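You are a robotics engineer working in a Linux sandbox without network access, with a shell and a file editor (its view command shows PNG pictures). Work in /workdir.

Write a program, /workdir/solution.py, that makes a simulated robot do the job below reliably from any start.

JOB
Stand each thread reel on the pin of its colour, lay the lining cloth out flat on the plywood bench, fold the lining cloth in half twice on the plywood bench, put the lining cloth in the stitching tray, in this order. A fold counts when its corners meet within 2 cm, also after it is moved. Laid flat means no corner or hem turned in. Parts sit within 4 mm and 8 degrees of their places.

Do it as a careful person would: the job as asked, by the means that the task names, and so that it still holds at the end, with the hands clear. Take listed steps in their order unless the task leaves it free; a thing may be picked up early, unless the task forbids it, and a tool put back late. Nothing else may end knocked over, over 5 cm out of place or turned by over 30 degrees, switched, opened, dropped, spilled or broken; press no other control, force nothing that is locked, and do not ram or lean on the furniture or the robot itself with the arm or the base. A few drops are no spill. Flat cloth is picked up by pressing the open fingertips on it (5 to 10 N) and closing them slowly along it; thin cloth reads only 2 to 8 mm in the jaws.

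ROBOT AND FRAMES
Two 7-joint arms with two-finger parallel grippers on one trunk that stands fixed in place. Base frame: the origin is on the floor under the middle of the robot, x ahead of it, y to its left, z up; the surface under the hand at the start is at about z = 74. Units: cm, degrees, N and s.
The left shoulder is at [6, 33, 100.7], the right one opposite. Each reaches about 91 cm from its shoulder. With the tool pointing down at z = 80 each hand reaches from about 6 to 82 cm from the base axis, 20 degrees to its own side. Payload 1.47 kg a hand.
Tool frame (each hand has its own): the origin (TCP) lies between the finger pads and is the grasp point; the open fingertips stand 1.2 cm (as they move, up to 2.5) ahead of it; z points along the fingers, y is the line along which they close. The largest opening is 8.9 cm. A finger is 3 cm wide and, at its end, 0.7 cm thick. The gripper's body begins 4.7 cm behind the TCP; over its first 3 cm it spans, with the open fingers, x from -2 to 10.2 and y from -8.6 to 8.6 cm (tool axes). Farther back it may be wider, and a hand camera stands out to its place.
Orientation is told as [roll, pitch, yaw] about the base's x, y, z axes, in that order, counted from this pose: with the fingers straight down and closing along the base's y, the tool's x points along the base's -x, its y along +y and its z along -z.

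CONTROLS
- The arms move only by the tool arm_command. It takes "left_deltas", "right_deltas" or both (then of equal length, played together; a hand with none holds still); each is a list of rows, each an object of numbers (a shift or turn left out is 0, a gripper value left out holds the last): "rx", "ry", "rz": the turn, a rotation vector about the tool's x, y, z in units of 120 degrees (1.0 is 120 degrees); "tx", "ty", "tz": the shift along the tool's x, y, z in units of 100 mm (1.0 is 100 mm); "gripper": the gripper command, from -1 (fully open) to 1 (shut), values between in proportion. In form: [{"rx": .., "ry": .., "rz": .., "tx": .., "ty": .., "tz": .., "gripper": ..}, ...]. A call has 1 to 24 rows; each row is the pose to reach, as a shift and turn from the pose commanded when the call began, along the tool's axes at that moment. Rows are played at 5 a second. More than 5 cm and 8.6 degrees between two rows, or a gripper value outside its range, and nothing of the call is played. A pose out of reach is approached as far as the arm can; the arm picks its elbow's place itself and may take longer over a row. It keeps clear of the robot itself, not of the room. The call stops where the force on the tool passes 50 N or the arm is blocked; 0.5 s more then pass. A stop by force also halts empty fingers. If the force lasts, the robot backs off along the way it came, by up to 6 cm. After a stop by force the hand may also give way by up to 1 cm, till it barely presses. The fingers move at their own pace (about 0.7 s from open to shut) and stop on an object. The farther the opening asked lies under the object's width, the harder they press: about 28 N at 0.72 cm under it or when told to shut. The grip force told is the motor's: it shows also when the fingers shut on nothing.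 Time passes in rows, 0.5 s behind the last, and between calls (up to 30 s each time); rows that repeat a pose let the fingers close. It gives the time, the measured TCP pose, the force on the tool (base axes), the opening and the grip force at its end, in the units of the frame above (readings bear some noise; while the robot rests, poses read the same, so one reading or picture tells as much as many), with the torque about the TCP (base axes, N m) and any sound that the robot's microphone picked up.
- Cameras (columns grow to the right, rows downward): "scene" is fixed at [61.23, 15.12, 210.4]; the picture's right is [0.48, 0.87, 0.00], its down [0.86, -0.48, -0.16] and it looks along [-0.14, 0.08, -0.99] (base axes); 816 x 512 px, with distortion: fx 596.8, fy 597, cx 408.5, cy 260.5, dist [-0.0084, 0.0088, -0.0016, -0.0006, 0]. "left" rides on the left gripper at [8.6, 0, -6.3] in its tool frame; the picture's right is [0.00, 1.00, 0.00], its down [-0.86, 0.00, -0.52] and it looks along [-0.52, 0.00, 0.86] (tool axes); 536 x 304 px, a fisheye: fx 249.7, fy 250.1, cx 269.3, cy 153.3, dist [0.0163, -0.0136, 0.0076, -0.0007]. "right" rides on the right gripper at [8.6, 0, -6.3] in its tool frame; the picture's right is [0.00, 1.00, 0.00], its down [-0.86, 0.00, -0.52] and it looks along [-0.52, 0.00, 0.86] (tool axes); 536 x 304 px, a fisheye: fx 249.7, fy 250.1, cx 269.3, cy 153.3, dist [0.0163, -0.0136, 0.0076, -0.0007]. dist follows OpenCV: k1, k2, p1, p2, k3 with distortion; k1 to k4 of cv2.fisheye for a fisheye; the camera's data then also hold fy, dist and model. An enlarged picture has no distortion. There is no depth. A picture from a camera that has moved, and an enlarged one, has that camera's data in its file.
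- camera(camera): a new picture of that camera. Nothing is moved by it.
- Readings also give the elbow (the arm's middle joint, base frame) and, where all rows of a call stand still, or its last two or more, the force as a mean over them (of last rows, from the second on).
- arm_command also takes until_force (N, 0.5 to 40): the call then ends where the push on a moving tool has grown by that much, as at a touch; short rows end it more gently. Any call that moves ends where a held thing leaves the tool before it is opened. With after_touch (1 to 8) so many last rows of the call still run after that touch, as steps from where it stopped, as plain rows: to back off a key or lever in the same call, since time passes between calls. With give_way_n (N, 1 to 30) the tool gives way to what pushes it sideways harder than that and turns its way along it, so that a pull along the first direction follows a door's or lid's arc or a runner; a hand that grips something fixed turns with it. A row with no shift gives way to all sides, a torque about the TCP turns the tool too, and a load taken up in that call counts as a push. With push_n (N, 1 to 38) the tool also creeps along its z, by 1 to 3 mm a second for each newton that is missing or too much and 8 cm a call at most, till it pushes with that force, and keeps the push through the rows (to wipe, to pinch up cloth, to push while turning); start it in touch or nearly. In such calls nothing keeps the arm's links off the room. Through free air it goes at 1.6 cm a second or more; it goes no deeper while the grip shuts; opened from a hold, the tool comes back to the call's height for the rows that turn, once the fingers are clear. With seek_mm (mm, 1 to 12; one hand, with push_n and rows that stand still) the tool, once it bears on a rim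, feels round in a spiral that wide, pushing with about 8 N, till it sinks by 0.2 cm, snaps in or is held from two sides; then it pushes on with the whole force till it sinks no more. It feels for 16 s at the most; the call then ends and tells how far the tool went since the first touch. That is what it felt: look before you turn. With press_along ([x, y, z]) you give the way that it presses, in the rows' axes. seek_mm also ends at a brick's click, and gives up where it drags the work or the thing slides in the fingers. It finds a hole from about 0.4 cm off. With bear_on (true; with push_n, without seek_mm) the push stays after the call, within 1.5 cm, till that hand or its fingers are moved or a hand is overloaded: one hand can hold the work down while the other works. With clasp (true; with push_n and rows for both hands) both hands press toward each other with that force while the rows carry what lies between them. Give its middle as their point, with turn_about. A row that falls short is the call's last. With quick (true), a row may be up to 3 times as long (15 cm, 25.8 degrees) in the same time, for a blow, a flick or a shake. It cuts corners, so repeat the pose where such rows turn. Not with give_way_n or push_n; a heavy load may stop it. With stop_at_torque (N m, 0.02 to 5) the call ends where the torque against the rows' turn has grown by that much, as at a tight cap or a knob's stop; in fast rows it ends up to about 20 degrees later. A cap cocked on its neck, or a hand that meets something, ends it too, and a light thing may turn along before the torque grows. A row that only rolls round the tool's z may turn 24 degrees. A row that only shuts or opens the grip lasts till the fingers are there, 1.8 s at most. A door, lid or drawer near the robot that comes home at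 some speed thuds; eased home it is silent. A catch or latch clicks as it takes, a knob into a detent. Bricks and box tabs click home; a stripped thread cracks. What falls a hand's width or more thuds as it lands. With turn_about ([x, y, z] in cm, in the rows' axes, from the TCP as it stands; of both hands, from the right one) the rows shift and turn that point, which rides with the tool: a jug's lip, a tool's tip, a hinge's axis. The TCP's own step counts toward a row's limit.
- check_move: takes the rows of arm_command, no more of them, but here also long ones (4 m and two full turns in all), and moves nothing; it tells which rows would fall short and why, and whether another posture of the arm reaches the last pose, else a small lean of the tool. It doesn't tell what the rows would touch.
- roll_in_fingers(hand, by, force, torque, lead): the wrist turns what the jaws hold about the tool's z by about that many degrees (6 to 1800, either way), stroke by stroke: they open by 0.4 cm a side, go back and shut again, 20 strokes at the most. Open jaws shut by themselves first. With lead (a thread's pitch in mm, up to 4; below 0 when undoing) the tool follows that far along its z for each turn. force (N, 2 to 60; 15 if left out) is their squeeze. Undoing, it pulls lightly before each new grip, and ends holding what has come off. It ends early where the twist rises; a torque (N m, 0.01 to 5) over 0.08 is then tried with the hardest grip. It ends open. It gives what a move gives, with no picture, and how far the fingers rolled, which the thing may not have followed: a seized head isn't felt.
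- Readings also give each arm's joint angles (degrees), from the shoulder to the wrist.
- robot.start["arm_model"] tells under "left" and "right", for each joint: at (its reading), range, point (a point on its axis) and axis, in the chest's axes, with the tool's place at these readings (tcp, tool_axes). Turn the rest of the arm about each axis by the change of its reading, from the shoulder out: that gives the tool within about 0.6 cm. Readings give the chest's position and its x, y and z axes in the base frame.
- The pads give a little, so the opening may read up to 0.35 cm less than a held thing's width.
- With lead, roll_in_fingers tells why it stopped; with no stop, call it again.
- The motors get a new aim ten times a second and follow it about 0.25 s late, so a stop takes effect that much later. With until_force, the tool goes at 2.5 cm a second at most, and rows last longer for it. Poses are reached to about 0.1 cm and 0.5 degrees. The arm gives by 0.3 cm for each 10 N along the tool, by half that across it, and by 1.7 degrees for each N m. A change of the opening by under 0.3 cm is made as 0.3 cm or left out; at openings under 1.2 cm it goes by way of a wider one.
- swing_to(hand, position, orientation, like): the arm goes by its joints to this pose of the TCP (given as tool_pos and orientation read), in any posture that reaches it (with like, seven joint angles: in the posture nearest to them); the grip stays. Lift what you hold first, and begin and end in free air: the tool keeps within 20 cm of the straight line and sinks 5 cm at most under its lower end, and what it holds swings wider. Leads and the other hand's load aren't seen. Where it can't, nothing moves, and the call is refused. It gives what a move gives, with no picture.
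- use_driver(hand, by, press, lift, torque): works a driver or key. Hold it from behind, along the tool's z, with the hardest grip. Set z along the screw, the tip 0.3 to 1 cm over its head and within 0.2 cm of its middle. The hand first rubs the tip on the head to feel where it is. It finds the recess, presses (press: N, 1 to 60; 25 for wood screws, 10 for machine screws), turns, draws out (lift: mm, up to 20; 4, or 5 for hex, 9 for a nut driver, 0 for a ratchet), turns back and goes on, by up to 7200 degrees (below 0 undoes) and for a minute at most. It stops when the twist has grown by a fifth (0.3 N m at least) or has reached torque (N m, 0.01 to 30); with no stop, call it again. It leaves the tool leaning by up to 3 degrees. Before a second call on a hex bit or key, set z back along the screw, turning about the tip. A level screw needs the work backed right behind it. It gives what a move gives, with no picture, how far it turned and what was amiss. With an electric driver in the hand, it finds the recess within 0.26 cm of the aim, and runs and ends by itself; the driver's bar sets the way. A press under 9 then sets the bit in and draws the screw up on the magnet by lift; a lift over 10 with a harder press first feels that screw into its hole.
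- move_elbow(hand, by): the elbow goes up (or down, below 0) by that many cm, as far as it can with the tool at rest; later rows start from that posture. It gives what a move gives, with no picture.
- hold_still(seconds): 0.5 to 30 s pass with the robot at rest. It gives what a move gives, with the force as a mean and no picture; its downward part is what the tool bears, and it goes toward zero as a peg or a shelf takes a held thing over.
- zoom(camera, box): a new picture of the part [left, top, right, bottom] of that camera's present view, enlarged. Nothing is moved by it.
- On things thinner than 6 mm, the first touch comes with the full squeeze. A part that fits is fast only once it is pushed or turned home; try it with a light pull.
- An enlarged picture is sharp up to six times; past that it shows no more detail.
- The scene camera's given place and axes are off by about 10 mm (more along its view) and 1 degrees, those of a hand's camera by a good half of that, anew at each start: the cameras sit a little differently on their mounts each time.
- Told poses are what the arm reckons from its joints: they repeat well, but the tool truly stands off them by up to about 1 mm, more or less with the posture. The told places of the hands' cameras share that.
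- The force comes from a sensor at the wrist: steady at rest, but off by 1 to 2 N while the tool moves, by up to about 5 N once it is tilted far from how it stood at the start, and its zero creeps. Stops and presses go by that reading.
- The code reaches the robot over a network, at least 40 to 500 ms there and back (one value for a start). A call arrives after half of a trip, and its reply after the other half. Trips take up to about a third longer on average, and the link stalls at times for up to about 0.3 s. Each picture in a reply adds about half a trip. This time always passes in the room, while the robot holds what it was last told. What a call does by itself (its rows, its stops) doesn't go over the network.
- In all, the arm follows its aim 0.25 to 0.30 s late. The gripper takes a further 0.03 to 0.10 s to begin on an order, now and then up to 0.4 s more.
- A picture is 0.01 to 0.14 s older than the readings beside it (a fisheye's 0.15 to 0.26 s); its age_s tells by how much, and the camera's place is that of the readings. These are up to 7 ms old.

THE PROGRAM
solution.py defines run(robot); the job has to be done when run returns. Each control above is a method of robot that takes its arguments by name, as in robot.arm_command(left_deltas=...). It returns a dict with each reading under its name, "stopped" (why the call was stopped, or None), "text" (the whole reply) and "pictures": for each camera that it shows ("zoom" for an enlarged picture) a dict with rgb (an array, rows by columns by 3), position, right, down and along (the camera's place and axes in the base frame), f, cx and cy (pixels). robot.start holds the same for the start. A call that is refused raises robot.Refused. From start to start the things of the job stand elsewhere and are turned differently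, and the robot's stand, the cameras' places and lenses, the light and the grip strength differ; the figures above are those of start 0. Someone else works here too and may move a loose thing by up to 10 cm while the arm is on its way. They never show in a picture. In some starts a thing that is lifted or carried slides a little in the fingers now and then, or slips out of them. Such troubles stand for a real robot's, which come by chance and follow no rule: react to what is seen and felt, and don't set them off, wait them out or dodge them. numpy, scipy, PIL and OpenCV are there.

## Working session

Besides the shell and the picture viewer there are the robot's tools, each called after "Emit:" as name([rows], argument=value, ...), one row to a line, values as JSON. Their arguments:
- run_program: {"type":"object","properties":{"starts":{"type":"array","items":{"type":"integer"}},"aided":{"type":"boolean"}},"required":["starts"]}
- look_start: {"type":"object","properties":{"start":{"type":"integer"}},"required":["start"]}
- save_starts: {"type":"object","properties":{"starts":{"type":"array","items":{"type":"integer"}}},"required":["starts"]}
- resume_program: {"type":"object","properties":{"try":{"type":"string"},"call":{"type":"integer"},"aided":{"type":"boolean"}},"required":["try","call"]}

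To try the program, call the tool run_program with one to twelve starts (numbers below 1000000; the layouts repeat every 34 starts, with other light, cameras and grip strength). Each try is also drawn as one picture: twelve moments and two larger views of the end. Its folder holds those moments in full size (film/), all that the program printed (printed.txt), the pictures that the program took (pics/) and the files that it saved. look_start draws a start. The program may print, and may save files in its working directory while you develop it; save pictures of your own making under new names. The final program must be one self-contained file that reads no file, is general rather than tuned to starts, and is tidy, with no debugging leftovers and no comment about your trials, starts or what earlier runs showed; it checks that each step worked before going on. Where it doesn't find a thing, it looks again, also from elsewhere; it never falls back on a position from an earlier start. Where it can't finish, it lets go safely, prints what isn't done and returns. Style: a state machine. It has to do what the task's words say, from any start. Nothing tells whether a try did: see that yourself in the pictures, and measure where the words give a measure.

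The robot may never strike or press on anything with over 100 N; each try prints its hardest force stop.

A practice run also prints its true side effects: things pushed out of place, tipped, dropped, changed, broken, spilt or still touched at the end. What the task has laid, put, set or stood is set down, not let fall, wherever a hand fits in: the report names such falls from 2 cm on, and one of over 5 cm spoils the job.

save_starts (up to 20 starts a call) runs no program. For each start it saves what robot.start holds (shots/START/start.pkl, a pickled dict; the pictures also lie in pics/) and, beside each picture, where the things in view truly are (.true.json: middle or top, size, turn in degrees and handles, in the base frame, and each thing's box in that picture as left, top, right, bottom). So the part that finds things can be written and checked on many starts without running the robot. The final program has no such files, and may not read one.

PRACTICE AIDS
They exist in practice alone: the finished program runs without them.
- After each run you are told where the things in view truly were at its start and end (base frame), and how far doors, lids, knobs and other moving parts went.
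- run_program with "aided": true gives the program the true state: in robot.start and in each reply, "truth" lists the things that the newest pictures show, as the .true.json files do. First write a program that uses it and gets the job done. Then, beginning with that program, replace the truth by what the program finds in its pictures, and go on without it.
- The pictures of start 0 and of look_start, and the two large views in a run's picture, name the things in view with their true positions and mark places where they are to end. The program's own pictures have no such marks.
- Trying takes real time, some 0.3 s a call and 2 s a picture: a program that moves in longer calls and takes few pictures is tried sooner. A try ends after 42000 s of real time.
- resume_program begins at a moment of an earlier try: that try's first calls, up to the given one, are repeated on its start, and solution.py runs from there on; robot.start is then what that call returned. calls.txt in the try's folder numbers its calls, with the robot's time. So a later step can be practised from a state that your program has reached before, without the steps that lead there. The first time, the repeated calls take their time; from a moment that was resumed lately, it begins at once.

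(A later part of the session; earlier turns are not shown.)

```bash
cd /workdir; cat src/a_head.py src/c_body.py
```

```text
import itertools
import math
from collections import Counter
from contextlib import suppress
from dataclasses import dataclass, replace
from functools import cached_property

import cv2
import numpy as np
from scipy import ndimage
from scipy.interpolate import BPoly
from scipy.optimize import least_squares
from scipy.spatial.transform import Rotation

HANDS = ("left", "right")
SIDE = {"left": 1.0, "right": -1.0}
OTHER = {"left": "right", "right": "left"}
UP = np.array([0.0, 0.0, 1.0])
MAX_OPENING = 8.9

# Sizes of the things of the job, in cm.
BENCH_Z, BENCH_DEPTH, BENCH_WIDTH = 74.0, 79.0, 116.5
BOARD_HALF, BOARD_THICKNESS = (15.0, 4.0), 0.9
REEL_RADIUS, REEL_HEIGHT, BORE_RADIUS = 1.5, 5.6, 0.46
TRAY_HALF, TRAY_RIM_Z, TRAY_FLOOR_Z = (14.0, 19.0), 77.5, 74.5
TRAY_BAY, TRAY_BAY_HALF = (0.0, -3.5), (13.0, 14.5)
BAY_TO_OUTSIDE = (14.0, 22.5, 14.0, 15.5)  # the second is over the pins
PIN_ROW, PIN_SPACING, PIN_TOP_Z = 14.7, 5.4, 79.5
DISC_RADIUS, DISC_Z = 2.2, 76.0
SEATED_TOP_Z = DISC_Z + REEL_HEIGHT
CLOTH_SIDES, CLOTH_THICKNESS = (37.1, 43.0), 0.2
COLOURS = ("pink", "black", "white", "blue", "yellow")


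def unit(v):
    v = np.asarray(v, float)
    return v / np.maximum(np.linalg.norm(v, axis=-1, keepdims=True), 1e-9)


def length(v):
    return np.linalg.norm(np.asarray(v, float), axis=-1)


def wrap(angle):
    return (angle + 180.0) % 360.0 - 180.0


def bearing(v):
    return math.degrees(math.atan2(v[1], v[0]))


def way(angle):
    return np.array([math.cos(math.radians(angle)), math.sin(math.radians(angle))])


def across(v):
    return np.array([-v[1], v[0]])


def at(xy, z):
    """Points of the plan, put at a height."""
    xy = np.asarray(xy, float)[..., :2]
    return np.concatenate([xy, np.broadcast_to(np.asarray(z, float)[..., None], xy.shape[:-1] + (1,))], -1)


def turning(vector):
    """The matrix of a rotation vector in degrees."""
    return cv2.Rodrigues(np.radians(np.asarray(vector, float)))[0]


def spokes(count):
    angles = np.arange(count) * 2 * np.pi / count
    return np.column_stack([np.cos(angles), np.sin(angles)])


# ---------------------------------------------------------------- motion

SWIVELS = (0.0, -25.0, 25.0)


class Setback(Exception):
    """A step has not gone as planned; the state machine looks again and decides anew."""


class NoWay(Setback):
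    """An arm can't get where it should; it has touched nothing."""


def block(centre, half=(0.0, 0.0), top=300.0, bottom=0.0, yaw=0.0, rounding=0.0):
    """An upright obstacle: a box in the plan, grown by rounding."""
    return [centre[0], centre[1], *half, *way(yaw), rounding, bottom, top]


def gaps(points, blocks):
    """The distance of each point from the nearest block; below zero inside."""
    nearest = np.full(points.shape[:-1], np.inf)
    for x, y, half_x, half_y, c, s, rounding, bottom, top in blocks:
        dx, dy = points[..., 0] - x, points[..., 1] - y
        a, b = np.abs(c * dx + s * dy) - half_x, np.abs(c * dy - s * dx) - half_y
        side = np.hypot(np.maximum(a, 0), np.maximum(b, 0)) + np.minimum(np.maximum(a, b), 0) - rounding
        over = np.maximum(points[..., 2] - top, bottom - points[..., 2])
        gap = np.hypot(np.maximum(side, 0), np.maximum(over, 0)) + np.minimum(np.maximum(side, over), 0)
        nearest = np.minimum(nearest, gap)
    return nearest


def apart(balls, other_balls):
    """The room to spare between the balls of the two arms, for each pair of postures."""
    (middles, radii), (others, other_radii) = balls, other_balls
    squares = (np.square(middles).sum(2)[:, :, None] + np.square(others).sum(2)[:, None]
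               - 2 * middles @ others.transpose(0, 2, 1))
    return (np.sqrt(np.maximum(squares, 0)) - radii[:, None] - other_radii).min((1, 2)) - 2.0


def between(keys, counts):
    """The poses along key poses, so many to each leg."""
    return [a.blend(b, k / n) for a, b, n in zip(keys, keys[1:], counts) for k in range(1, n + 1)]


def steps_needed(a, b, shift, turn):
    turned = abs(b.heading - a.heading) + length(np.subtract(b.lean, a.lean))
    return max(1, math.ceil(max(length(b.pos - a.pos) / shift, turned / turn)))


def leg_counts(options):
    """How many poses each leg needs to be checked at, whichever of the options is taken."""
    return np.max([[steps_needed(a, b, 4.0, 12.0) for a, b in zip(keys, keys[1:])]
                   for _, keys, *_ in options], 0).astype(int)


@dataclass
class Route:
    """Key poses for a hand, the postures along them, and the least room to spare in cm."""
    hand: str
    keys: list
    postures: np.ndarray
    room: float
    cost: float
    note: object = None

    @property
    def price(self):
        return self.cost + 40 * max(0.0, 1.0 - self.room)


def total_price(routes):
    return sum(route.price for route in routes)


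class Body:
    """The two arms: their readings, and moves that keep clear of the blocks around them."""

    MARGINS = np.repeat([2.0, 0.7, 0.1], [len(ARM_BALLS), len(HAND_BALLS), 2 * len(FINGER_BALLS)])

    def __init__(self, robot):
        self.robot = robot
        self.readings = dict(robot.start)
        self.arm = {h: Arm(h, robot.start["chest position"]) for h in HANDS}

    def call(self, control, **arguments):
        reply = getattr(self.robot, control)(**arguments)
        self.readings.update(reply)
        return reply

    @staticmethod
    def check(reply):
        if reply["stopped"]:
            raise Setback(reply["stopped"])

    def opening(self, hand):
        return self.readings[hand + "_width"]

    def force(self, hand):
        return np.array(self.readings[hand + "_ft_force"])

    def joints(self, hand):
        return np.array(self.readings[hand + "_joint angles"], float)

    def pose(self, hand):
        """The measured pose; its heading is unwound as the wrist joint is."""
        turn = Rotation.from_euler("xyz", self.readings[hand + "_orientation"], degrees=True)
        pose = Pose.from_axes(self.readings[hand + "_tool_pos"], turn.as_matrix() * [-1.0, 1.0, -1.0])
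        return self.arm[hand].unwound(pose, self.joints(hand)[6])

    # Planning.

    def room(self, hand, postures, opening, blocks, other=None):
        """For each posture, the room to spare among blocks and beside the other arm's postures."""
        middles, radii = self.arm[hand].balls(postures.reshape(-1, 7), opening)
        spare = gaps(middles, blocks) - radii - self.MARGINS
        solid = len(ARM_BALLS) + len(HAND_BALLS)
        above = middles[:, :solid, 2] - BENCH_Z - (radii + self.MARGINS)[:solid]
        hand_and_upper_arm = ((middles[:, len(ARM_BALLS):], radii[len(ARM_BALLS):]), (middles[:, :UPPER_ARM], radii[:UPPER_ARM]))
        room = np.min([spare.min(1), above.min(1), apart(*hand_and_upper_arm) + 1.0], 0)
        if other is not None:
            room = np.minimum(room, apart((middles, radii), self.arm[OTHER[hand]].balls(other.reshape(-1, 7), opening)))
        return room.reshape(postures.shape[:-1])

    def routes(self, hand, options, opening, blocks, other=None, counts=None, onward=False):
        """The routes for those options that a hand can follow, from any posture or onward from its
        present one. An option is a cost, a list of key poses and perhaps a note."""
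        arm = self.arm[hand]
        if onward:
            swivels, first = np.zeros(len(options)), np.tile(self.joints(hand), (len(options), 1))
        else:
            swivels = np.repeat(SWIVELS, len(options))
            first, reached = arm.solve([option[1][0] for option in options] * len(SWIVELS), swivels)
            options = list(itertools.compress(options * len(SWIVELS), reached))
            swivels, first = swivels[reached], first[reached]
        if not options:
            return []
        counts = leg_counts(options) if counts is None else counts
        postures, kept = arm.follow(first, [between(option[1], counts) for option in options])
        if not kept.any():
            return []
        rooms = self.room(hand, postures[kept], opening, blocks, other).min(1)
        return [Route(hand, options[k][1], postures[k], room, options[k][0] + abs(swivels[k]) / 10, *options[k][2:])
                for k, room in zip(np.flatnonzero(kept), rooms)]

    def clear_route(self, hand, options, opening, blocks, **how):
        """The cheapest route with room to spare, or None."""
        options = sorted(options, key=lambda option: option[0])
        for first in range(0, len(options), 40):
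            routes = [r for r in self.routes(hand, options[first:first + 40], opening, blocks, **how) if r.room > 0]
            if routes:
                return min(routes, key=lambda route: route.price)
        return None

    def best_route(self, hand, options, opening, blocks):
        """The same beside the other arm as it stands; there has to be one."""
        route = self.clear_route(hand, options, opening, blocks, other=self.joints(OTHER[hand]))
        if route is None:
            raise NoWay(f"no clear route for the {hand} hand")
        return route

    def routes_together(self, options, opening, blocks, **how):
        """The cheapest routes that hands can follow in step, given options for each; none if there are none."""
        counts = leg_counts(itertools.chain(*options.values()))
        choices = []
        for hand in sorted(options, reverse=True):
            choices.append([route for route in self.routes(hand, options[hand], opening, blocks, counts=counts, **how)
                            if route.room > 0])
            if not choices[-1]:
                return []
        balls = {id(route): self.arm[route.hand].balls(route.postures, opening) for route in itertools.chain(*choices)}
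        for routes in sorted(itertools.product(*choices), key=total_price)[:400]:
            first = routes[0]
            if all(apart(balls[id(first)], balls[id(route)]).min() > 0 for route in routes[1:]):
                return list(routes)
        return []

    def swing_room(self, hand, starts, ends, blocks):
        """The room to spare along swings between postures."""
        shares = np.linspace(0.0, 1.0, 17)[:, None]
        postures = starts[:, None] * (1 - shares) + ends[:, None] * shares
        return self.room(hand, postures, self.opening(hand), blocks, self.joints(OTHER[hand]))

    # Moving.

    def swing(self, hand, posture, splits=3):
        """Goes to a posture by the joints, in parts if the tool would stray far from a straight line."""
        arm = self.arm[hand]
        postures = np.linspace(self.joints(hand), posture, 9)
        pos, axes = arm.tool(*arm.links(postures))
        strays = length(pos - np.linspace(pos[0], pos[-1], 9)).max() > 19 or pos[:, 2].min() < pos[::8, 2].min() - 4
        if not (strays and splits):
            orientation = Rotation.from_matrix(axes[-1] * [-1.0, 1.0, -1.0]).as_euler("xyz", degrees=True)
            try:
                return self.check(self.call("swing_to", hand=hand, position=pos[-1].tolist(),
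                                            orientation=orientation.tolist(), like=posture.tolist()))
            except self.robot.Refused as refusal:
                if not splits:
                    raise NoWay(str(refusal)) from refusal
        self.swing(hand, postures[4], splits - 1)
        return self.swing(hand, posture, splits - 1)

    def travel(self, route, blocks):
        """Swings a hand to the beginning of a route, by way of another posture if need be."""
        hand, arm = route.hand, self.arm[route.hand]
        start, end = self.joints(hand)[None], route.postures[:1]
        direct = self.swing_room(hand, start, end, blocks)[0]
        needed = min(direct[0] - 0.5, direct[-1] - 0.5, 0.0)
        if direct.min() < needed:
            here, there = self.pose(hand), route.keys[0]
            poses = [here.blend(there, t).shifted([ahead, aside, up]) for aside in (0.0, -12.0)
                     for ahead in (0.0, 10.0, -12.0) for up in (4.0, 10.0, -5.0, 18.0) for t in (0.5, 0.0, 1.0)]
            stops, reached = arm.solve(poses * len(SWIVELS), np.repeat(SWIVELS, len(poses)))
            followed, kept = arm.follow(start.repeat(len(poses), 0), [between([here, pose], [8]) for pose in poses])
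            stops, reached = np.vstack([stops, followed[:, -1]]), np.concatenate([reached, kept])
            room = np.minimum(self.swing_room(hand, start, stops, blocks), self.swing_room(hand, stops, end, blocks))
            room = np.where(reached, np.minimum(room.min(1), needed), -np.inf)
            if max(room.max(), direct.min()) < needed - 1.0:
                raise NoWay(f"no clear way for the {hand} arm")
            if room.max() > direct.min():
                self.swing(hand, stops[room.argmax()])
        self.swing(hand, end[0])

    def raise_elbow(self, hand):
        """Brings an elbow that has drifted aside back up; the tool stays where it is."""
        if abs(self.joints(hand)[2]) > 25.0:
            with suppress(self.robot.Refused):
                self.call("move_elbow", hand=hand, by=12.0)

    def withdraw(self, hand, height, blocks):
        """Takes a hand up to a height, by the way that leaves most room."""
        here = self.pose(hand)
        ends = [here.at_height(max(height, here.pos[2])).shifted(by) for by in [(0.0, 0.0), *5.0 * spokes(8)]]
        starts = np.tile(self.joints(hand), (len(ends), 1))
        postures, kept = self.arm[hand].follow(starts, [between([here, end], [6]) for end in ends])
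        room = self.room(hand, postures, self.opening(hand), blocks, self.joints(OTHER[hand]))
        self.attempt({hand: ends[np.argmax(np.minimum(room, 0.0).mean(1) + kept)]}, speed=12.0)

    def play(self, tracks, aims=None, **options):
        """Plays lists of (pose, opening), a list for each hand, and returns the last reply. Hands
        that press on something go on from the aims that they were last given."""
        count = len(next(iter(tracks.values())))
        aims = aims or {h: self.pose(h) for h in tracks}
        for first in range(0, count, 24):
            rows = {h + "_deltas": self.rows(t[first - 1][0] if first else aims[h], t[first:first + 24])
                    for h, t in tracks.items()}
            reply = self.call("arm_command", **rows, **options)
            if reply["stopped"]:
                break
        return reply

    @staticmethod
    def rows(now, track):
        back = now.axes.T
        rows = []
        for pose, opening in track:
            shift = back @ (pose.pos - now.pos) / 10.0
            turn = Rotation.from_matrix(back @ pose.axes).as_rotvec(degrees=True) / 120.0
            row = dict(zip(("tx", "ty", "tz", "rx", "ry", "rz"), map(float, (*shift, *turn))))
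            if opening is not None:
                row["gripper"] = float(np.clip(1.0 - 2.0 * opening / MAX_OPENING, -1.0, 1.0))
            rows.append(row)
        return rows

    def attempt(self, *legs, speed=22.0, **options):
        """Goes through legs and returns the last reply. A leg maps hands to poses and may hold
        "speed" (cm/s), "open" (hands to openings) and "wait" (seconds at its end)."""
        hands = [h for h in HANDS if any(h in leg or h in leg.get("open", {}) for leg in legs)]
        last = {h: self.pose(h) for h in hands}
        tracks = {h: [] for h in hands}
        for leg in legs:
            goal = {h: leg.get(h, last[h]) for h in hands}
            count = max(steps_needed(last[h], goal[h], leg.get("speed", speed) / 5.0, 7.5) for h in hands)
            for h in hands:
                poses = between([last[h], goal[h]], [count]) + [goal[h]] * round(5 * leg.get("wait", 0))
                tracks[h] += [(pose, leg.get("open", {}).get(h)) for pose in poses]
            last = goal
        return self.play(tracks, **options)

    def move(self, *legs, **options):
        """The same for a move that must not be stopped."""
        self.check(self.attempt(*legs, **options))
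```

```bash
cd /workdir; cat src/e_outline.py src/f_world.py src/z_main.py
```

```text
# ---------------------------------------------------------------- seeing the cloth

def cloth_share(seen):
    """From 0 beside the red cloth to 1 on it; a half on its edge."""
    return np.nan_to_num(np.clip(seen[..., 1] / 0.84, 0, 1) * (seen[..., 2] < 0.17 + 0.25 * seen[..., 1]))


def largest_patch(mask):
    labels, count = ndimage.label(ndimage.binary_opening(mask, iterations=2))
    if not count:
        return labels > 0
    patch = labels == 1 + np.bincount(labels.ravel())[1:].argmax()
    return ndimage.binary_fill_holes(ndimage.binary_dilation(patch, iterations=3, mask=mask))


def fit_line(points):
    """A point of the line through points, its way from first to last, and how far they stray from it."""
    middle = points.mean(0)
    _, spread, axes = np.linalg.svd(points - middle, full_matrices=False)
    return middle, axes[0] * np.sign(axes[0] @ (points[-1] - points[0]) + 1e-9), spread[1] / math.sqrt(len(points))


def crossing(a, a_way, b, b_way):
    return a + a_way * ((b - a) @ across(b_way)) / (a_way @ across(b_way) + 1e-9)


@dataclass
class Tip:
    """A point of the cloth's outline that juts out. ways: along the outline, ahead and back.
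    corner: where these would meet. quality: from 0 to 1, how much it looks like a free corner of the cloth."""
    index: int
    point: np.ndarray
    ways: tuple
    corner: np.ndarray
    quality: float


class Outline:
    """The cloth as a view shows it in the plan. rim: points around it, anticlockwise, STEP apart."""

    STEP = 0.25

    def __init__(self, view, low, high, z=BENCH_Z + CLOTH_THICKNESS):
        self.grid = Grid(low, high, 0.125)
        seen = cv2.GaussianBlur(np.nan_to_num(view.tones_at(self.grid.points(z))), (0, 0), 0.8)
        self.mask = largest_patch(cloth_share(seen) > 0.5)
        self.area = self.mask.sum() * self.grid.cell ** 2
        if self.area < 60.0:
            raise Setback("the lining cloth is not to be seen")
        contours, _ = cv2.findContours(self.mask.astype(np.uint8), cv2.RETR_EXTERNAL, cv2.CHAIN_APPROX_NONE)
        rim = ndimage.gaussian_filter1d(self.grid.place(max(contours, key=len)[:, 0, ::-1]), 1.0, axis=0, mode="wrap")
        run = np.concatenate([[0.0], np.cumsum(length(np.diff(rim, axis=0)))])
        self.rim = np.column_stack([np.interp(np.arange(0.0, run[-1], self.STEP), run, line) for line in rim.T])
        self.depth = ndimage.distance_transform_edt(self.mask) * self.grid.cell
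        lightness = seen[..., 0]
        self.creases = np.abs(cv2.GaussianBlur(lightness, (0, 0), 1.0) - cv2.GaussianBlur(lightness, (0, 0), 3.0))

    def stretch(self, index, start, end):
        """The rim's points between two distances along it from a point."""
        steps = np.linspace(start, end, round(abs(end - start) / self.STEP) + 1) / self.STEP
        return self.rim[(index + np.round(steps).astype(int)) % len(self.rim)]

    @cached_property
    def tips(self):
        ahead, back = unit(np.roll(self.rim, -8, 0) - self.rim), unit(self.rim - np.roll(self.rim, 8, 0))
        turn = np.degrees(np.arctan2((across(back.T).T * ahead).sum(1), (back * ahead).sum(1)))
        return [self.tip(k) for k in np.flatnonzero((turn > 30) & (turn == ndimage.maximum_filter1d(turn, 21, mode="wrap")))]

    def tip(self, index):
        (a, ahead, a_stray), (b, back, b_stray) = (fit_line(self.stretch(index, 0.75 * s, 5.0 * s)) for s in (1, -1))
        point = self.rim[index]
        angle = (bearing(back) - bearing(ahead)) % 360
        corner = crossing(a, ahead, b, back)
        blunt = length(corner - point)
        inside = point + Grid((0.0, 0.0), (6.0, 6.0), 0.25).points(0.0)[..., :2] @ np.array([ahead, back])
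        inside = inside[self.grid.read(self.depth, inside) > 0.9]
        creased = np.mean(self.grid.read(self.creases, inside) > 0.02) if len(inside) else 1.0
        quality = (np.interp(angle, (15, 50, 78, 100, 125, 160), (0.5, 0.8, 1.0, 1.0, 0.3, 0.1))
                   * np.interp(blunt, (0.4, 1.2), (1.0, 0.5))
                   * np.interp(a_stray + b_stray, (0.08, 0.3), (1.0, 0.6))
                   * np.interp(creased, (0.02, 0.3), (1.0, 0.6)))
        return Tip(index, point, (ahead, back), corner if blunt < 1.5 else point, float(quality))

    def worth(self, a, b):
        """How likely it is that the cloth falls open when it hangs from two tips: most of all if
        a whole edge runs from the one to the other."""
        apart = length(a.point - b.point)
        run = self.STEP * min((a.index - b.index) % len(self.rim), (b.index - a.index) % len(self.rim))
        whole = max(np.interp(run - side, (-9.0, -1.0, 1.0, 5.0), (0.0, 1.0, 1.0, 0.0)) * weight
                    for side, weight in zip(CLOTH_SIDES, (1.0, 0.85)))
        straight = np.interp(apart / run, (0.82, 0.95, 0.99), (0.0, 0.8, 1.0))
        return (a.quality + b.quality + min(a.quality, b.quality)) * (0.4 + whole * straight) * min(apart / 32.0, 1.0)

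    @cached_property
    def corners(self):
        """Those of the four-sided figure that fits the rim, anticlockwise."""
        corners = cv2.boxPoints(cv2.minAreaRect(self.rim.astype(np.float32))).astype(float)
        for tolerance in (3.0, 1.0):
            sides = []
            for a, b in zip(corners, np.roll(corners, -1, 0)):
                along, off = Frame(a, bearing(b - a)).local(self.rim).T
                near = (np.abs(off) < tolerance) & (along > tolerance) & (along < length(b - a) - tolerance)
                sides.append(fit_line(self.rim[near])[:2] if near.sum() > 20 else (a, unit(b - a)))
            corners = np.array([crossing(*sides[k - 1], *sides[k]) for k in range(4)])
        return corners

    def whole_corners(self):
        """Where the corners of a nearly flat cloth would be if none of it were turned in, each
        with the ways of its edges. What is missing is put on the more creased side."""
        box = cv2.boxPoints(cv2.minAreaRect(self.rim.astype(np.float32))).astype(float)
        frame = Frame(box.mean(0), bearing(box[1] - box[0]))
        half = np.abs(frame.local(box[0]))
        cells = np.argwhere((self.creases > 0.02) & (self.depth > 0.9))
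        creases = frame.local(self.grid.place(cells))
        ends = np.array([[(creases[:, k] * sign > half[k] - 7.0).sum() + 20.0 for k in (0, 1)] for sign in (-1, 1)]) ** 2
        sizes = min((np.array(CLOTH_SIDES)[::k] for k in (1, -1)),
                    key=lambda sizes: 10 * np.maximum(2 * half - sizes - 1.5, 0).sum() + np.abs(sizes - 2 * half) @ (1 - ends.sum(0) / ends.sum()))
        missing = np.maximum(sizes - 2 * half, 0.0) * ends / ends.sum(0)
        (a, b), (c, d) = -half - missing[0], half + missing[1]
        whole = frame.place([(a, b), (c, b), (c, d), (a, d)])
        if np.abs(np.sort(self.sides) - np.repeat(CLOTH_SIDES, 2)).max() < 0.8:
            whole = self.corners
        return [(whole[k], unit(whole[k - 3] - whole[k]), unit(whole[k - 1] - whole[k]), length(whole[k - 3] - whole[k]))
                for k in range(4)]

    def shortfall(self, point):
        """The way from a point to the cloth; none if it is on it."""
        inside = cv2.pointPolygonTest(self.rim.astype(np.float32), tuple(map(float, point)), False) > 0
        return (self.rim[length(self.rim - point).argmin()] - point) * (not inside)

    @property
    def sides(self):
        return length(np.roll(self.corners, -1, 0) - self.corners)

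    @property
    def unevenness(self):
        """How far the rim and its four-sided figure are apart at the most."""
        figure = self.corners.astype(np.float32)
        return max(max(abs(cv2.pointPolygonTest(figure, tuple(point), True)) for point in self.rim[::2]),
                   length(self.rim[:, None] - self.corners).min(0).max())


# ---------------------------------------------------------------- the workplace

HAND_CAMERA, HAND_CAMERA_AIM = np.array([8.6, 0.0, -6.3]), unit([-0.42, 0.0, 0.91])
TRAVEL_Z = 91.0


class Workplace:
    """What is known of the bench and the things on it, and the ways to look at them."""

    def __init__(self, body):
        self.body = body
        pictures = body.robot.start["pictures"]
        self.cameras = {name: Camera(name, pictures[name]) for name in ("scene", *HANDS)}
        self.first_views = [self.view(name, pictures[name]) for name in self.cameras]
        self.corner = find_bench(self.first_views)
        self.doubt = 2.0
        self.tray = self.board = None
        self.standing, self.seated, self.heap = {}, set(), []
        self.parkings = {}

    @property
    def bounds(self):
        return self.corner, self.corner + [BENCH_DEPTH, BENCH_WIDTH]

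    def pin(self, colour):
        return self.tray.place(PINS[COLOURS.index(colour)])

    def seat(self, colour):
        """Where the top of a reel is on its pin."""
        return at(self.pin(colour), SEATED_TOP_Z)

    def reel_tops(self, but=None):
        tops = {**self.standing, **{colour: self.seat(colour) for colour in self.seated}}
        return [top for colour, top in tops.items() if colour != but]

    def ground(self, xy):
        """The height of what a reel stands on at a place."""
        if (np.abs(self.tray.local(xy)) < TRAY_HALF).all():
            return DISC_Z if self.tray.local(xy)[1] > PIN_ROW - 3.4 else TRAY_FLOOR_Z
        on_board = self.board and (np.abs(self.board.local(xy)) < BOARD_HALF).all()
        return BENCH_Z + BOARD_THICKNESS if on_board else BENCH_Z

    def furniture(self):
        """The walls along the bench's left and far edges, the shelf on struts over its far right
        corner, the robot's own stand and all that is behind it."""
        (_, right), (far, left) = self.bounds
        return [block((50.0, left + 50.3), (200.0, 50.0), rounding=self.doubt),
                block((far + 50.0, 0.0), (50.0, 200.0), rounding=self.doubt),
                block((far, right), (28.5, 35.0), 130.0, 113.5, rounding=self.doubt),
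                *[block((far, right + aside), (out, 1.0), 130.0, low, rounding=self.doubt)
                  for aside in (3.2, 31.7) for out, low in ((8.0, 103.0), (15.0, 107.0), (22.0, 110.5))],
                block((4.0, 0.0), (11.5, 48.0), BENCH_Z + 1.0),
                block((-5.0, 0.0), rounding=3.0),
                block((-67.0, 0.0), (50.0, 200.0))]

    def blocks(self, but=None):
        """All that the hands must keep off, but for one reel."""
        blocks = self.furniture() + self.heap
        blocks += [block(top, top=top[2], rounding=REEL_RADIUS) for top in self.reel_tops(but)]
        blocks += [block(pin, top=PIN_TOP_Z, rounding=0.3) for pin in self.tray.place(PINS)] + self.board_blocks()
        x, y = np.subtract(TRAY_HALF, 0.5)
        for middle, half in (((x, 0), (0, y)), ((-x, 0), (0, y)), ((0, -y), (x, 0)), ((0, y), (x, 0))):
            blocks.append(block(self.tray.place(middle), half, TRAY_RIM_Z, yaw=self.tray.yaw, rounding=0.5))
        return blocks + [block(self.pin("white"), (x, 3.4), DISC_Z, yaw=self.tray.yaw)]

    def board_blocks(self):
        board = self.board
        return [block(board.centre, BOARD_HALF, BENCH_Z + BOARD_THICKNESS, yaw=board.yaw)] if board else []

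    def bare(self, points):
        """How far points of the bench are from its front edge, the tray and the board."""
        blocks = [block(self.tray.centre, TRAY_HALF, yaw=self.tray.yaw, rounding=0.5), *self.board_blocks()]
        return np.minimum(gaps(at(points, BENCH_Z / 2), blocks), points[..., 0] - self.corner[0])

    def in_tray(self, points):
        return (np.abs(self.tray.local(points) - TRAY_BAY) < np.add(TRAY_BAY_HALF, 0.5)).all()

    def overall(self, height=86.0):
        """The furniture, and a layer over the whole bench that covers whatever may be on it."""
        return self.furniture() + [block(np.mean(self.bounds, 0), (BENCH_DEPTH / 2, BENCH_WIDTH / 2), height)]

    def go(self, route):
        self.body.travel(route, self.overall())

    def view(self, name, picture):
        body = self.body
        arms = [body.arm[h].balls(body.joints(h)[None], body.opening(h)) for h in HANDS]
        return View(self.cameras[name], picture, [ball for middles, radii in arms for ball in zip(middles[0], radii)])

    def look(self, name):
        return self.view(name, self.body.call("camera", camera=name)["pictures"][name])

    def look_closer(self, points):
        """An enlarged picture of the scene that covers some points."""
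        whole = self.first_views[0]
        pixels = whole.pixels(points, anywhere=True).reshape(-1, 2)
        low = np.clip(pixels.min(0), 0, whole.size - 60)
        box = [int(v) for v in (*low, *np.clip(pixels.max(0), low + 60, whole.size))]
        return self.view("scene", self.body.call("zoom", camera="scene", box=box)["pictures"]["zoom"])

    def nearer_hand(self, point):
        return min(HANDS, key=lambda hand: length(point[:2] - self.body.arm[hand].shoulder[:2]))

    def look_at(self, hand, target, turn=0.0, tilt=25.0, distance=28.0):
        """Points a hand's camera at a target, as nearly from the asked side as the arm can."""
        outward = self.body.arm[hand].outward(target)
        options = []
        for t, lean, far in itertools.product(range(-100, 101, 20), (0, 12, 25, 40, 55), (0, 5, 12)):
            pose = Pose.tilted(target, outward + t, lean)
            pose = pose.shifted(-pose.axes @ (HAND_CAMERA + (distance + far) * HAND_CAMERA_AIM))
            behind = max(0.0, self.corner[0] - pose.pos[0])
            options.append((abs(t - turn) + abs(lean - tilt) + 4 * far + 10 * behind, [pose]))
        self.go(self.body.best_route(hand, options, MAX_OPENING, self.overall()))
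        return self.look(hand)

    def parking(self, hand):
        """A place on a hand's own side, out of the other's way and the scene camera's view."""
        if (hand, self.doubt) not in self.parkings:
            arm, options = self.body.arm[hand], []
            for facing, reach, z in itertools.product(range(-20, 61, 10), (25, 30, 36), (95, 101)):
                pos = at(arm.shoulder[:2] + reach * way(SIDE[hand] * facing), z)
                options.append((2 * abs(reach - 30) - z / 3 - facing, [Pose.tilted(pos, SIDE[hand] * (facing - 15))]))
            lane = Grid(self.corner + [2.0, 20.0], self.corner + [50.0, 97.0], 1.5).points(BENCH_Z)

            def price(route):
                middles, radii = arm.balls(route.postures, PINCH_OPENING)
                view = View(self.cameras["scene"], self.first_views[0].picture, zip(middles[0], radii))
                return route.price + 3 * view.hidden(lane).sum()

            routes = self.body.routes(hand, options, MAX_OPENING, self.overall())
            self.parkings[hand, self.doubt] = min(routes, key=lambda route: (route.room < 0, price(route)))
        return self.parkings[hand, self.doubt]

    def park(self, hand):
        route = self.parking(hand)
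        if length(self.body.pose(hand).pos - route.keys[0].pos) > 1.0:
            self.go(route)

    def loose_tops(self, view, reach=200.0):
        """The reel tops over the bench in a view but for those at the pins, which a pin on a pale disc may feign."""
        low, high = np.clip(view.position[:2] + [[-reach], [reach]], *self.bounds)
        pins = self.tray.place(PINS)
        return [(top, colour) for top, colour in find_reel_tops(view, low - 1.0, high + 1.0)
                if length(pins - view.slid(top, DISC_Z)[:2]).min() > DISC_RADIUS
                and length(pins - view.slid(top, SEATED_TOP_Z)[:2]).min() > REEL_RADIUS]

    def calibrate(self, views):
        """Adjusts the cameras and the places of tray and reels till all their lines of sight meet."""
        tops = [(view, top, colour) for view in views for top, colour in self.loose_tops(view)]
        named = [(top, colour) for view, top, colour in tops if colour and length(top - view.position) < 70.0]
        reels = {colour: np.median([top for top, c in named if c == colour], 0) for _, colour in named}
        sightings = []
        for view in views:
            tray = find_tray(view, self.tray.centre - 30.0, self.tray.centre + 30.0)
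            seen = {COLOURS.index(colour): disc for colour, disc in (find_discs(view, tray) if tray else {}).items()}
            for k, guess in enumerate(reels.values(), len(PINS)):
                near = min((top for v, top, _ in tops if v is view), key=lambda t: length(t - guess), default=guess + 9)
                if length(near - guess) < (4.5 if view.camera.name == "scene" else 3.0):
                    seen[k] = near
            if seen:
                sightings.append((view, list(seen), view.pixels(list(seen.values()), anywhere=True)))
        doubts = np.concatenate([camera.doubt for camera in self.cameras.values()])

        def misses(unknowns, heights, height_doubt, tolerance):
            errors, tray, places = np.split(unknowns, [len(doubts), len(doubts) + 3])
            for camera, error in zip(self.cameras.values(), errors.reshape(3, -1)):
                camera.error = error
            self.tray, self.standing = Frame(tray[:2], tray[2]), dict(zip(reels, places.reshape(-1, 3)))
            marks = np.vstack([at(self.tray.place(PINS), DISC_Z), places.reshape(-1, 3)])
            off = np.vstack([view.pixels(marks[seen], anywhere=True) - pixels for view, seen, pixels in sightings]) / 0.5
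            off /= np.sqrt(1 + length(off) / tolerance + (length(off) / (3 * tolerance)) ** 2)[:, None]
            return np.concatenate([errors / doubts, (places[2::3] - heights) / height_doubt, off.ravel()])

        unknowns = np.concatenate([0 * doubts, self.tray.centre, [self.tray.yaw], *reels.values()])
        for height_doubt, tolerance in ((0.5, 20.0), (0.03, 3.0)):
            heights = np.array([self.ground(self.standing.get(c, reels[c])) + REEL_HEIGHT for c in reels])
            unknowns = least_squares(misses, unknowns, args=(heights, height_doubt, tolerance), max_nfev=10).x
            misses(unknowns, heights, height_doubt, tolerance)
            self.board = find_board([v for v in views if v.camera.name != "right"], *self.bounds, self.tray)
        self.corner, self.doubt = find_bench(self.first_views + views[-1:]), 0.0

    def fit_tray(self, middles):
        """Moves the tray so that its pins are under the middles of their colours."""
        if middles:
            own = np.array([PINS[COLOURS.index(colour)] for colour in middles])
            seen = np.array(list(middles.values()))[:, :2]
            yaw = bearing((own[:, 0] - own[:, 0].mean()) @ seen) if len(middles) > 2 else self.tray.yaw
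            self.tray = Frame(seen.mean(0) - Frame(np.zeros(2), yaw).place(own.mean(0)), yaw)

    def note_tray(self, view):
        """Brings the tray's place up to date. Returns the free discs and the seated tops that show."""
        def marks(tray):
            tops = find_seated(view, tray)
            discs = {c: middle for c, middle in find_discs(view, tray).items() if c not in self.seated | set(tops)}
            return len(discs) + len(tops), tray, discs, tops

        found = marks(self.tray)
        if found[0] < 3:
            middle = self.pin("white")
            rough = find_tray(view, middle - 28.0, middle + 28.0, self.seated, self.tray.yaw + np.arange(-60, 61, 2))
            found = max(found, marks(rough or self.tray), key=lambda option: option[0])
        _, self.tray, discs, tops = found
        self.fit_tray({**discs, **tops})
        return discs, tops

    def note_reels(self, view):
        """Brings the places of the standing reels in a hand's view up to date. Returns their colours."""
        seen = set()
        for top, colour in self.loose_tops(view, 26.0):
            z = self.ground(top) + REEL_HEIGHT
            if gaps(at(top, BENCH_Z), self.heap) > 2.0 or top[2] < z + 0.7:
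                top = view.slid(top, z)
            lost = set(COLOURS) - self.seated - set(self.standing)
            known = [c for c, old in self.standing.items() if length((top - old)[:2]) < 2.4]
            if known and colour not in lost:
                colour = known[0]
            elif len(lost) == 1 and not colour:
                colour, = lost
            if colour and colour not in self.seated | seen:
                self.standing = {c: old for c, old in self.standing.items() if c not in known} | {colour: top}
                seen.add(colour)
        return seen

    def note_heap(self, view):
        """Covers the cloth with blocks that grow higher toward its middle."""
        grid = Grid(*self.bounds, 0.5)
        inside = ndimage.distance_transform_edt(largest_patch(cloth_share(view.tones_at(grid.points(76.0))) > 0.5))
        cells = np.argwhere(inside[::7, ::7] > 1) * 7
        self.heap = [block(grid.place(cell), top=min(83.0, 77.5 + 0.6 * inside[tuple(cell)]), rounding=2.0)
                     for cell in cells]

    def cloth_outline(self):
        for hand in HANDS:
            self.park(hand)
        grid = Grid(self.bounds[0] - 4.0, self.bounds[1], 0.5)
        points = grid.points(BENCH_Z)
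        scene = self.look("scene")
        self.note_tray(scene)
        points = points[largest_patch(cloth_share(scene.tones_at(points)) > 0.5)]
        if not len(points):
            raise Setback("the lining cloth is not to be seen")
        view = self.look_closer(points[::5, None] + at(4.0 * spokes(8), 0.0))
        return Outline(view, points.min(0) - 4.0, points.max(0) + 4.0, self.ground(points.mean(0)) + CLOTH_THICKNESS)


# ---------------------------------------------------------------- the state machine

MOST_STATES, MOST_SETBACKS, MOST_SECONDS = 400, 40, 3000.0
CLOTH_STEPS = ("laid out flat", "folded once", "folded twice", "in the stitching tray")


class Job(ReelStates, ClothStates):
    """Each state does one step, checks it and returns the next state. A setback leads to the
    fallback state of the present part of the job."""

    def __init__(self, robot):
        self.body = Body(robot)
        self.place = Workplace(self.body)
        self.fallback = self.survey
        self.tries = Counter()
        self.colour = self.hand = self.tilt = self.spot = self.lying = None
        self.last_seen = at(self.place.corner + [25.0, 95.0], BENCH_Z)
        self.gripping, self.barred = False, []
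        self.cloth = self.crease = None
        self.holding = {}
        self.folds = self.cloth_steps = 0

    def run(self):
        state = self.survey
        for _ in range(MOST_STATES):
            if not state or self.tries["setbacks"] > MOST_SETBACKS or self.body.readings["time_s"] > MOST_SECONDS:
                break
            try:
                state = self.enter(state)
            except (Setback, self.body.robot.Refused):
                self.tries["setbacks"] += 1
                state = self.fallback
        if state:
            self.give_up()
        for colour in set(COLOURS) - self.place.seated:
            print(f"Not done: the {colour} reel is not on its pin.")
        for step in CLOTH_STEPS[self.cloth_steps:]:
            print(f"Not done: the lining cloth is not {step}.")

    def enter(self, state):
        return state()

    def give_up(self):
        """Sets down what a hand holds and takes both hands up."""
        body = self.body
        holders = [self.hand] if self.gripping else list(self.holding)
        with suppress(Setback, body.robot.Refused):
            if holders:
                body.attempt({hand: body.pose(hand).at_height(BENCH_Z + 3.5) for hand in holders}, until_force=3)
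            body.attempt({"open": dict.fromkeys(HANDS, PINCH_OPENING), "wait": 0.8})
            for hand in HANDS:
                body.withdraw(hand, TRAVEL_Z, self.place.furniture())


def run(robot):
    Job(robot).run()
```

```bash
cd /workdir; cat src/b_arm.py | sed -n 1,110p; cat dev/folds.py; python dev/folds.py 035 | cut -c1-200 | head -40
```

```text
# ---------------------------------------------------------------- arm model

# The stretched right arm, seen from its shoulder; the left one is its mirror image.
JOINT_POINTS = np.array([[0, 0, 0], [0, 0, 0], [0, 0, 29.3], [5.25, 0, 29.3],
                         [-2.5, 0, 63.55], [-2.5, 0, 63.55], [-10.1, 0, 73.25]])
TCP_POINT = np.array([-10.1, 0, 88.25])
JOINT_LOW = np.array([-168, -62, -80, 22, -168, -88, -168])
JOINT_HIGH = np.array([168, 112, 80, 172, 168, 170, 168])
# Balls that cover the links: link, middle, radius.
ARM_BALLS = np.array([
    [0, 0, 0, -14, 6.5], [0, 0, 0, -6, 6.5], [1, 0, 6, 0, 7], [1, 0, 5, 9, 6], [1, 0, 0, 17, 6], [2, 2, 1, 24, 6], [2, 5.25, 2, 29.3, 6],
    [3, 5.25, -7, 29.3, 6], [3, 1, -7, 34, 5.5], [3, -2.5, -4, 38, 5.5], [3, -2.5, 0, 42, 5.5],
    [4, -2.5, 0, 48, 5], [4, -2.5, -3.5, 54, 4], [4, -2.5, -6, 59, 4], [4, -2.5, -5, 63.55, 5],
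    [5, -2.5, 0, 63.55, 5], [5, -2.5, 5, 63.55, 5], [5, -10.1, 4, 63.55, 5], [5, -10.1, 0, 64.5, 5],
    [5, -10.1, 0, 70, 5]])
UPPER_ARM = 10  # so many of them reach to just past the elbow
# Balls that cover the gripper and its camera, in the tool's frame.
HAND_BALLS = np.array([
    [0, 0, -13, 4.2], [0, 2.6, -9.5, 3], [0, -2.6, -9.5, 3], [0, 0, -6.7, 2.2],
    [5.5, 0, -12, 1.8], [8.8, 0, -10, 1.8], [9.0, 1.0, -7.0, 2.2], [9.0, -1.0, -7.0, 2.2], [-4, 0, -13, 3.2]])
# The same for a finger: x, out from its pad, back from its tip, radius.
FINGER_BALLS = np.array([
    [1.05, 0.35, 0.5, 0.55], [-1.05, 0.35, 0.5, 0.55], [0, 0.35, 0.5, 0.55],
    [0.9, 0.6, 1.9, 0.75], [-0.9, 0.6, 1.9, 0.75], [0.7, 0.9, 3.4, 1.0], [-0.7, 0.9, 3.4, 1.0],
    [0, 1.3, 4.9, 1.5], [0.9, 2.6, 6.2, 1.6], [-0.9, 2.6, 6.2, 1.6]])


@dataclass(frozen=True)
class Pose:
    """A tool pose. heading: the bearing of the camera's side with the fingers down.
    lean: the way in which the fingers are then tipped, as long as the angle in degrees."""
    pos: np.ndarray
    heading: float
    lean: tuple = (0.0, 0.0)

    @cached_property
    def axes(self):
        c, s = way(self.heading)
        upright = np.array([[c, s, 0.0], [s, -c, 0.0], [0.0, 0.0, -1.0]])
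        return turning([self.lean[1], -self.lean[0], 0.0]) @ upright

    @staticmethod
    def tilted(pos, heading, tilt=0.0):
        return Pose(np.asarray(pos, float), heading, tuple(tilt * way(heading)))

    @staticmethod
    def from_axes(pos, axes):
        lean = unit(axes[:2, 2]) * math.degrees(math.acos(np.clip(-axes[2, 2], -1, 1)))
        return Pose(np.asarray(pos, float), bearing(axes[:, 0] @ turning([lean[1], -lean[0], 0.0])), tuple(lean))

    def to(self, pos):
        return replace(self, pos=np.asarray(pos, float))

    def shifted(self, by):
        by = np.asarray(by, float)
        return self.to(self.pos + (by if len(by) == 3 else at(by, 0.0)))

    def raised(self, by):
        return self.shifted(by * UP)

    def at_height(self, z):
        return self.to(at(self.pos, z))

    def touching(self, point, opening=0.0):
        """The same turn, with the fingertips over a point and their lowest corner at its height."""
        x, y, z = self.axes.T
        return self.to(point + (1.5 * abs(x[2]) + (opening / 2 + 0.7) * abs(y[2])) * UP - tip_ahead(opening) * z)

    def turned(self, angle, about):
        """Turned about an upright line through a point."""
        turn = turning(angle * UP)
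        return Pose(about + turn @ (self.pos - about), self.heading + angle, tuple(turn[:2, :2] @ self.lean))

    def leaning(self, by):
        return replace(self, lean=tuple(np.add(self.lean, by)))

    @property
    def tips(self):
        return self.pos + tip_ahead(0.0) * self.axes[:, 2]

    def is_near(self, other):
        return length(self.pos - other.pos) < 1.0 and np.abs(self.axes - other.axes).max() < 0.2

    def blend(self, other, t):
        lean = np.array(self.lean) * (1 - t) + np.array(other.lean) * t
        return Pose(self.pos * (1 - t) + other.pos * t,
                    self.heading * (1 - t) + other.heading * t, tuple(lean))


def tip_ahead(opening):
    """How far the fingertips stand ahead of the TCP; they swing on links of 5.5 cm."""
    return np.sqrt(5.5 ** 2 - (np.asarray(opening) / 2 - 0.9) ** 2) - 3.0


class Arm:
    """Kinematics of one arm, for many postures (rows of joint angles) at once."""

    def __init__(self, hand, chest):
        self.side = SIDE[hand]
        self.shoulder = np.asarray(chest) + [6.0, 33.0 * self.side, 0.0]

    def outward(self, pos):
        return bearing(np.asarray(pos)[:2] - self.shoulder[:2])

    def unwound(self, pose, roll=0.0):
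        """The same pose, with its heading within half a turn of where a roll of the wrist points."""
        near = self.outward(pose.pos) + self.side * roll
        return replace(pose, heading=near + wrap(pose.heading - near))
import sys,re,glob,numpy as np,itertools
def spread(C,n):
    D=np.linalg.norm(C[:,None,:]-C[None],axis=2)
    return min(max(D[0,1],D[2,3]),max(D[0,3],D[1,2])) if n=='F1' else D.max()
for run in sys.argv[1].split(','):
  for d in sorted(glob.glob(f'/workdir/runs/{run}_start*'),key=lambda d:int(d.split('start')[-1])):
    kind=None;o=[]
    for l in open(d+'/log.txt'):
        if l.startswith('STATE') and 'look' not in l and 'recover' not in l:
            kind={'fold_hanging':'F1','fold_over':'F2','drag_to_tray':'D'}.get(l.split()[1]); ev=[]
        if kind and l.startswith('  PINCH'):
            m=re.search(r'PINCH (\w).* in (\S+) .* lean \[(.*?)\] -> w (\S+)',l); ev.append(f'w{m[4]}' if kind=='F1' else f'{m[1]} in{m[2]} l{np.linalg.norm(np.array(m[3].split(),float)):.0f} w{m[4]}')
        if kind and l.startswith('  TRAIL'): ev.append('d'+l.split()[4]+'/'+l.split()[6])
        if kind and l.startswith('SETBACK'): ev.append('!'+l[8:28])
        if kind and l.startswith('  LOOK'):
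            m=re.search(r'#(\d+) area (\d+) .*uneven (\S+) folds (\S+) stuck \d+ (.*)',l); t=eval(m[5])
            o.append(f"{kind}#{m[1]} {' '.join(ev)} {m[2]} u{m[3]} S{spread(np.array(t[1]),kind) if t else -1:.1f}"); kind=None
    if o: print(d.split('start')[-1],' | '.join(o))
37 F1#221 w0.21 w0.21 d8/37 819 u0.4 S0.4 | F2#233 l in99 l0 w0.23 387 u0.8 S13.1 | D#247 r in98 l0 w0.39 323 u2.6 S2.1
42 F1#195 w0.19 w0.19 d0/32 818 u0.3 S0.4 | F2#207 l in91 l0 w0.19 519 u11.1 S29.2 | F1#361 w0.19 w0.41 d0/32 815 u1.6 S1.3 | F2#373 l in92 l0 w0.41 404 u0.6 S1.9
46 F1#305 w0.2 w0.2 d0/32 819 u0.3 S1.0 | F2#317 l in90 l0 w0.29 389 u0.6 S12.8 | D#332 r in89 l0 w0.56 381 u0.5 S1.9
54 F1#214 w0.19 w0.19 d0/35 824 u0.3 S0.2 | F2#226 l in90 l0 w0.19 403 u0.6 S13.8 | D#240 r in93 l0 w1.41 400 u0.5 S1.9
60 F1#223 w0.21 w0.21 d0/30 823 u0.3 S0.6 | F2#235 l in91 l0 w0.23 396 u0.8 S12.6 | D#250 l in88 l7 w0.32 385 u1.0 S2.6
65 F1#256 w0.2 w0.2 d0/36 810 u0.6 S0.6 | F2#268 l in92 l7 w0.56 414 u0.2 S1.3 | D#282 r in90 l0 w1.21 364 u0.5 S1.2
77 F1#197 w0.19 w0.19 d0/31 810 u0.5 S0.8 | F2#209 l in90 l0 w0.65 415 u0.3 S1.8 | D#223 r in91 l0 w0.67 399 u0.4 S1.7
93 F1#182 w0.2 w0.2 d0/43 819 u0.7 S0.4 | F2#194 l in91 l0 w0.65 415 u0.3 S1.2 | D#208 r in91 l0 w0.65 406 u0.9 S3.7
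```

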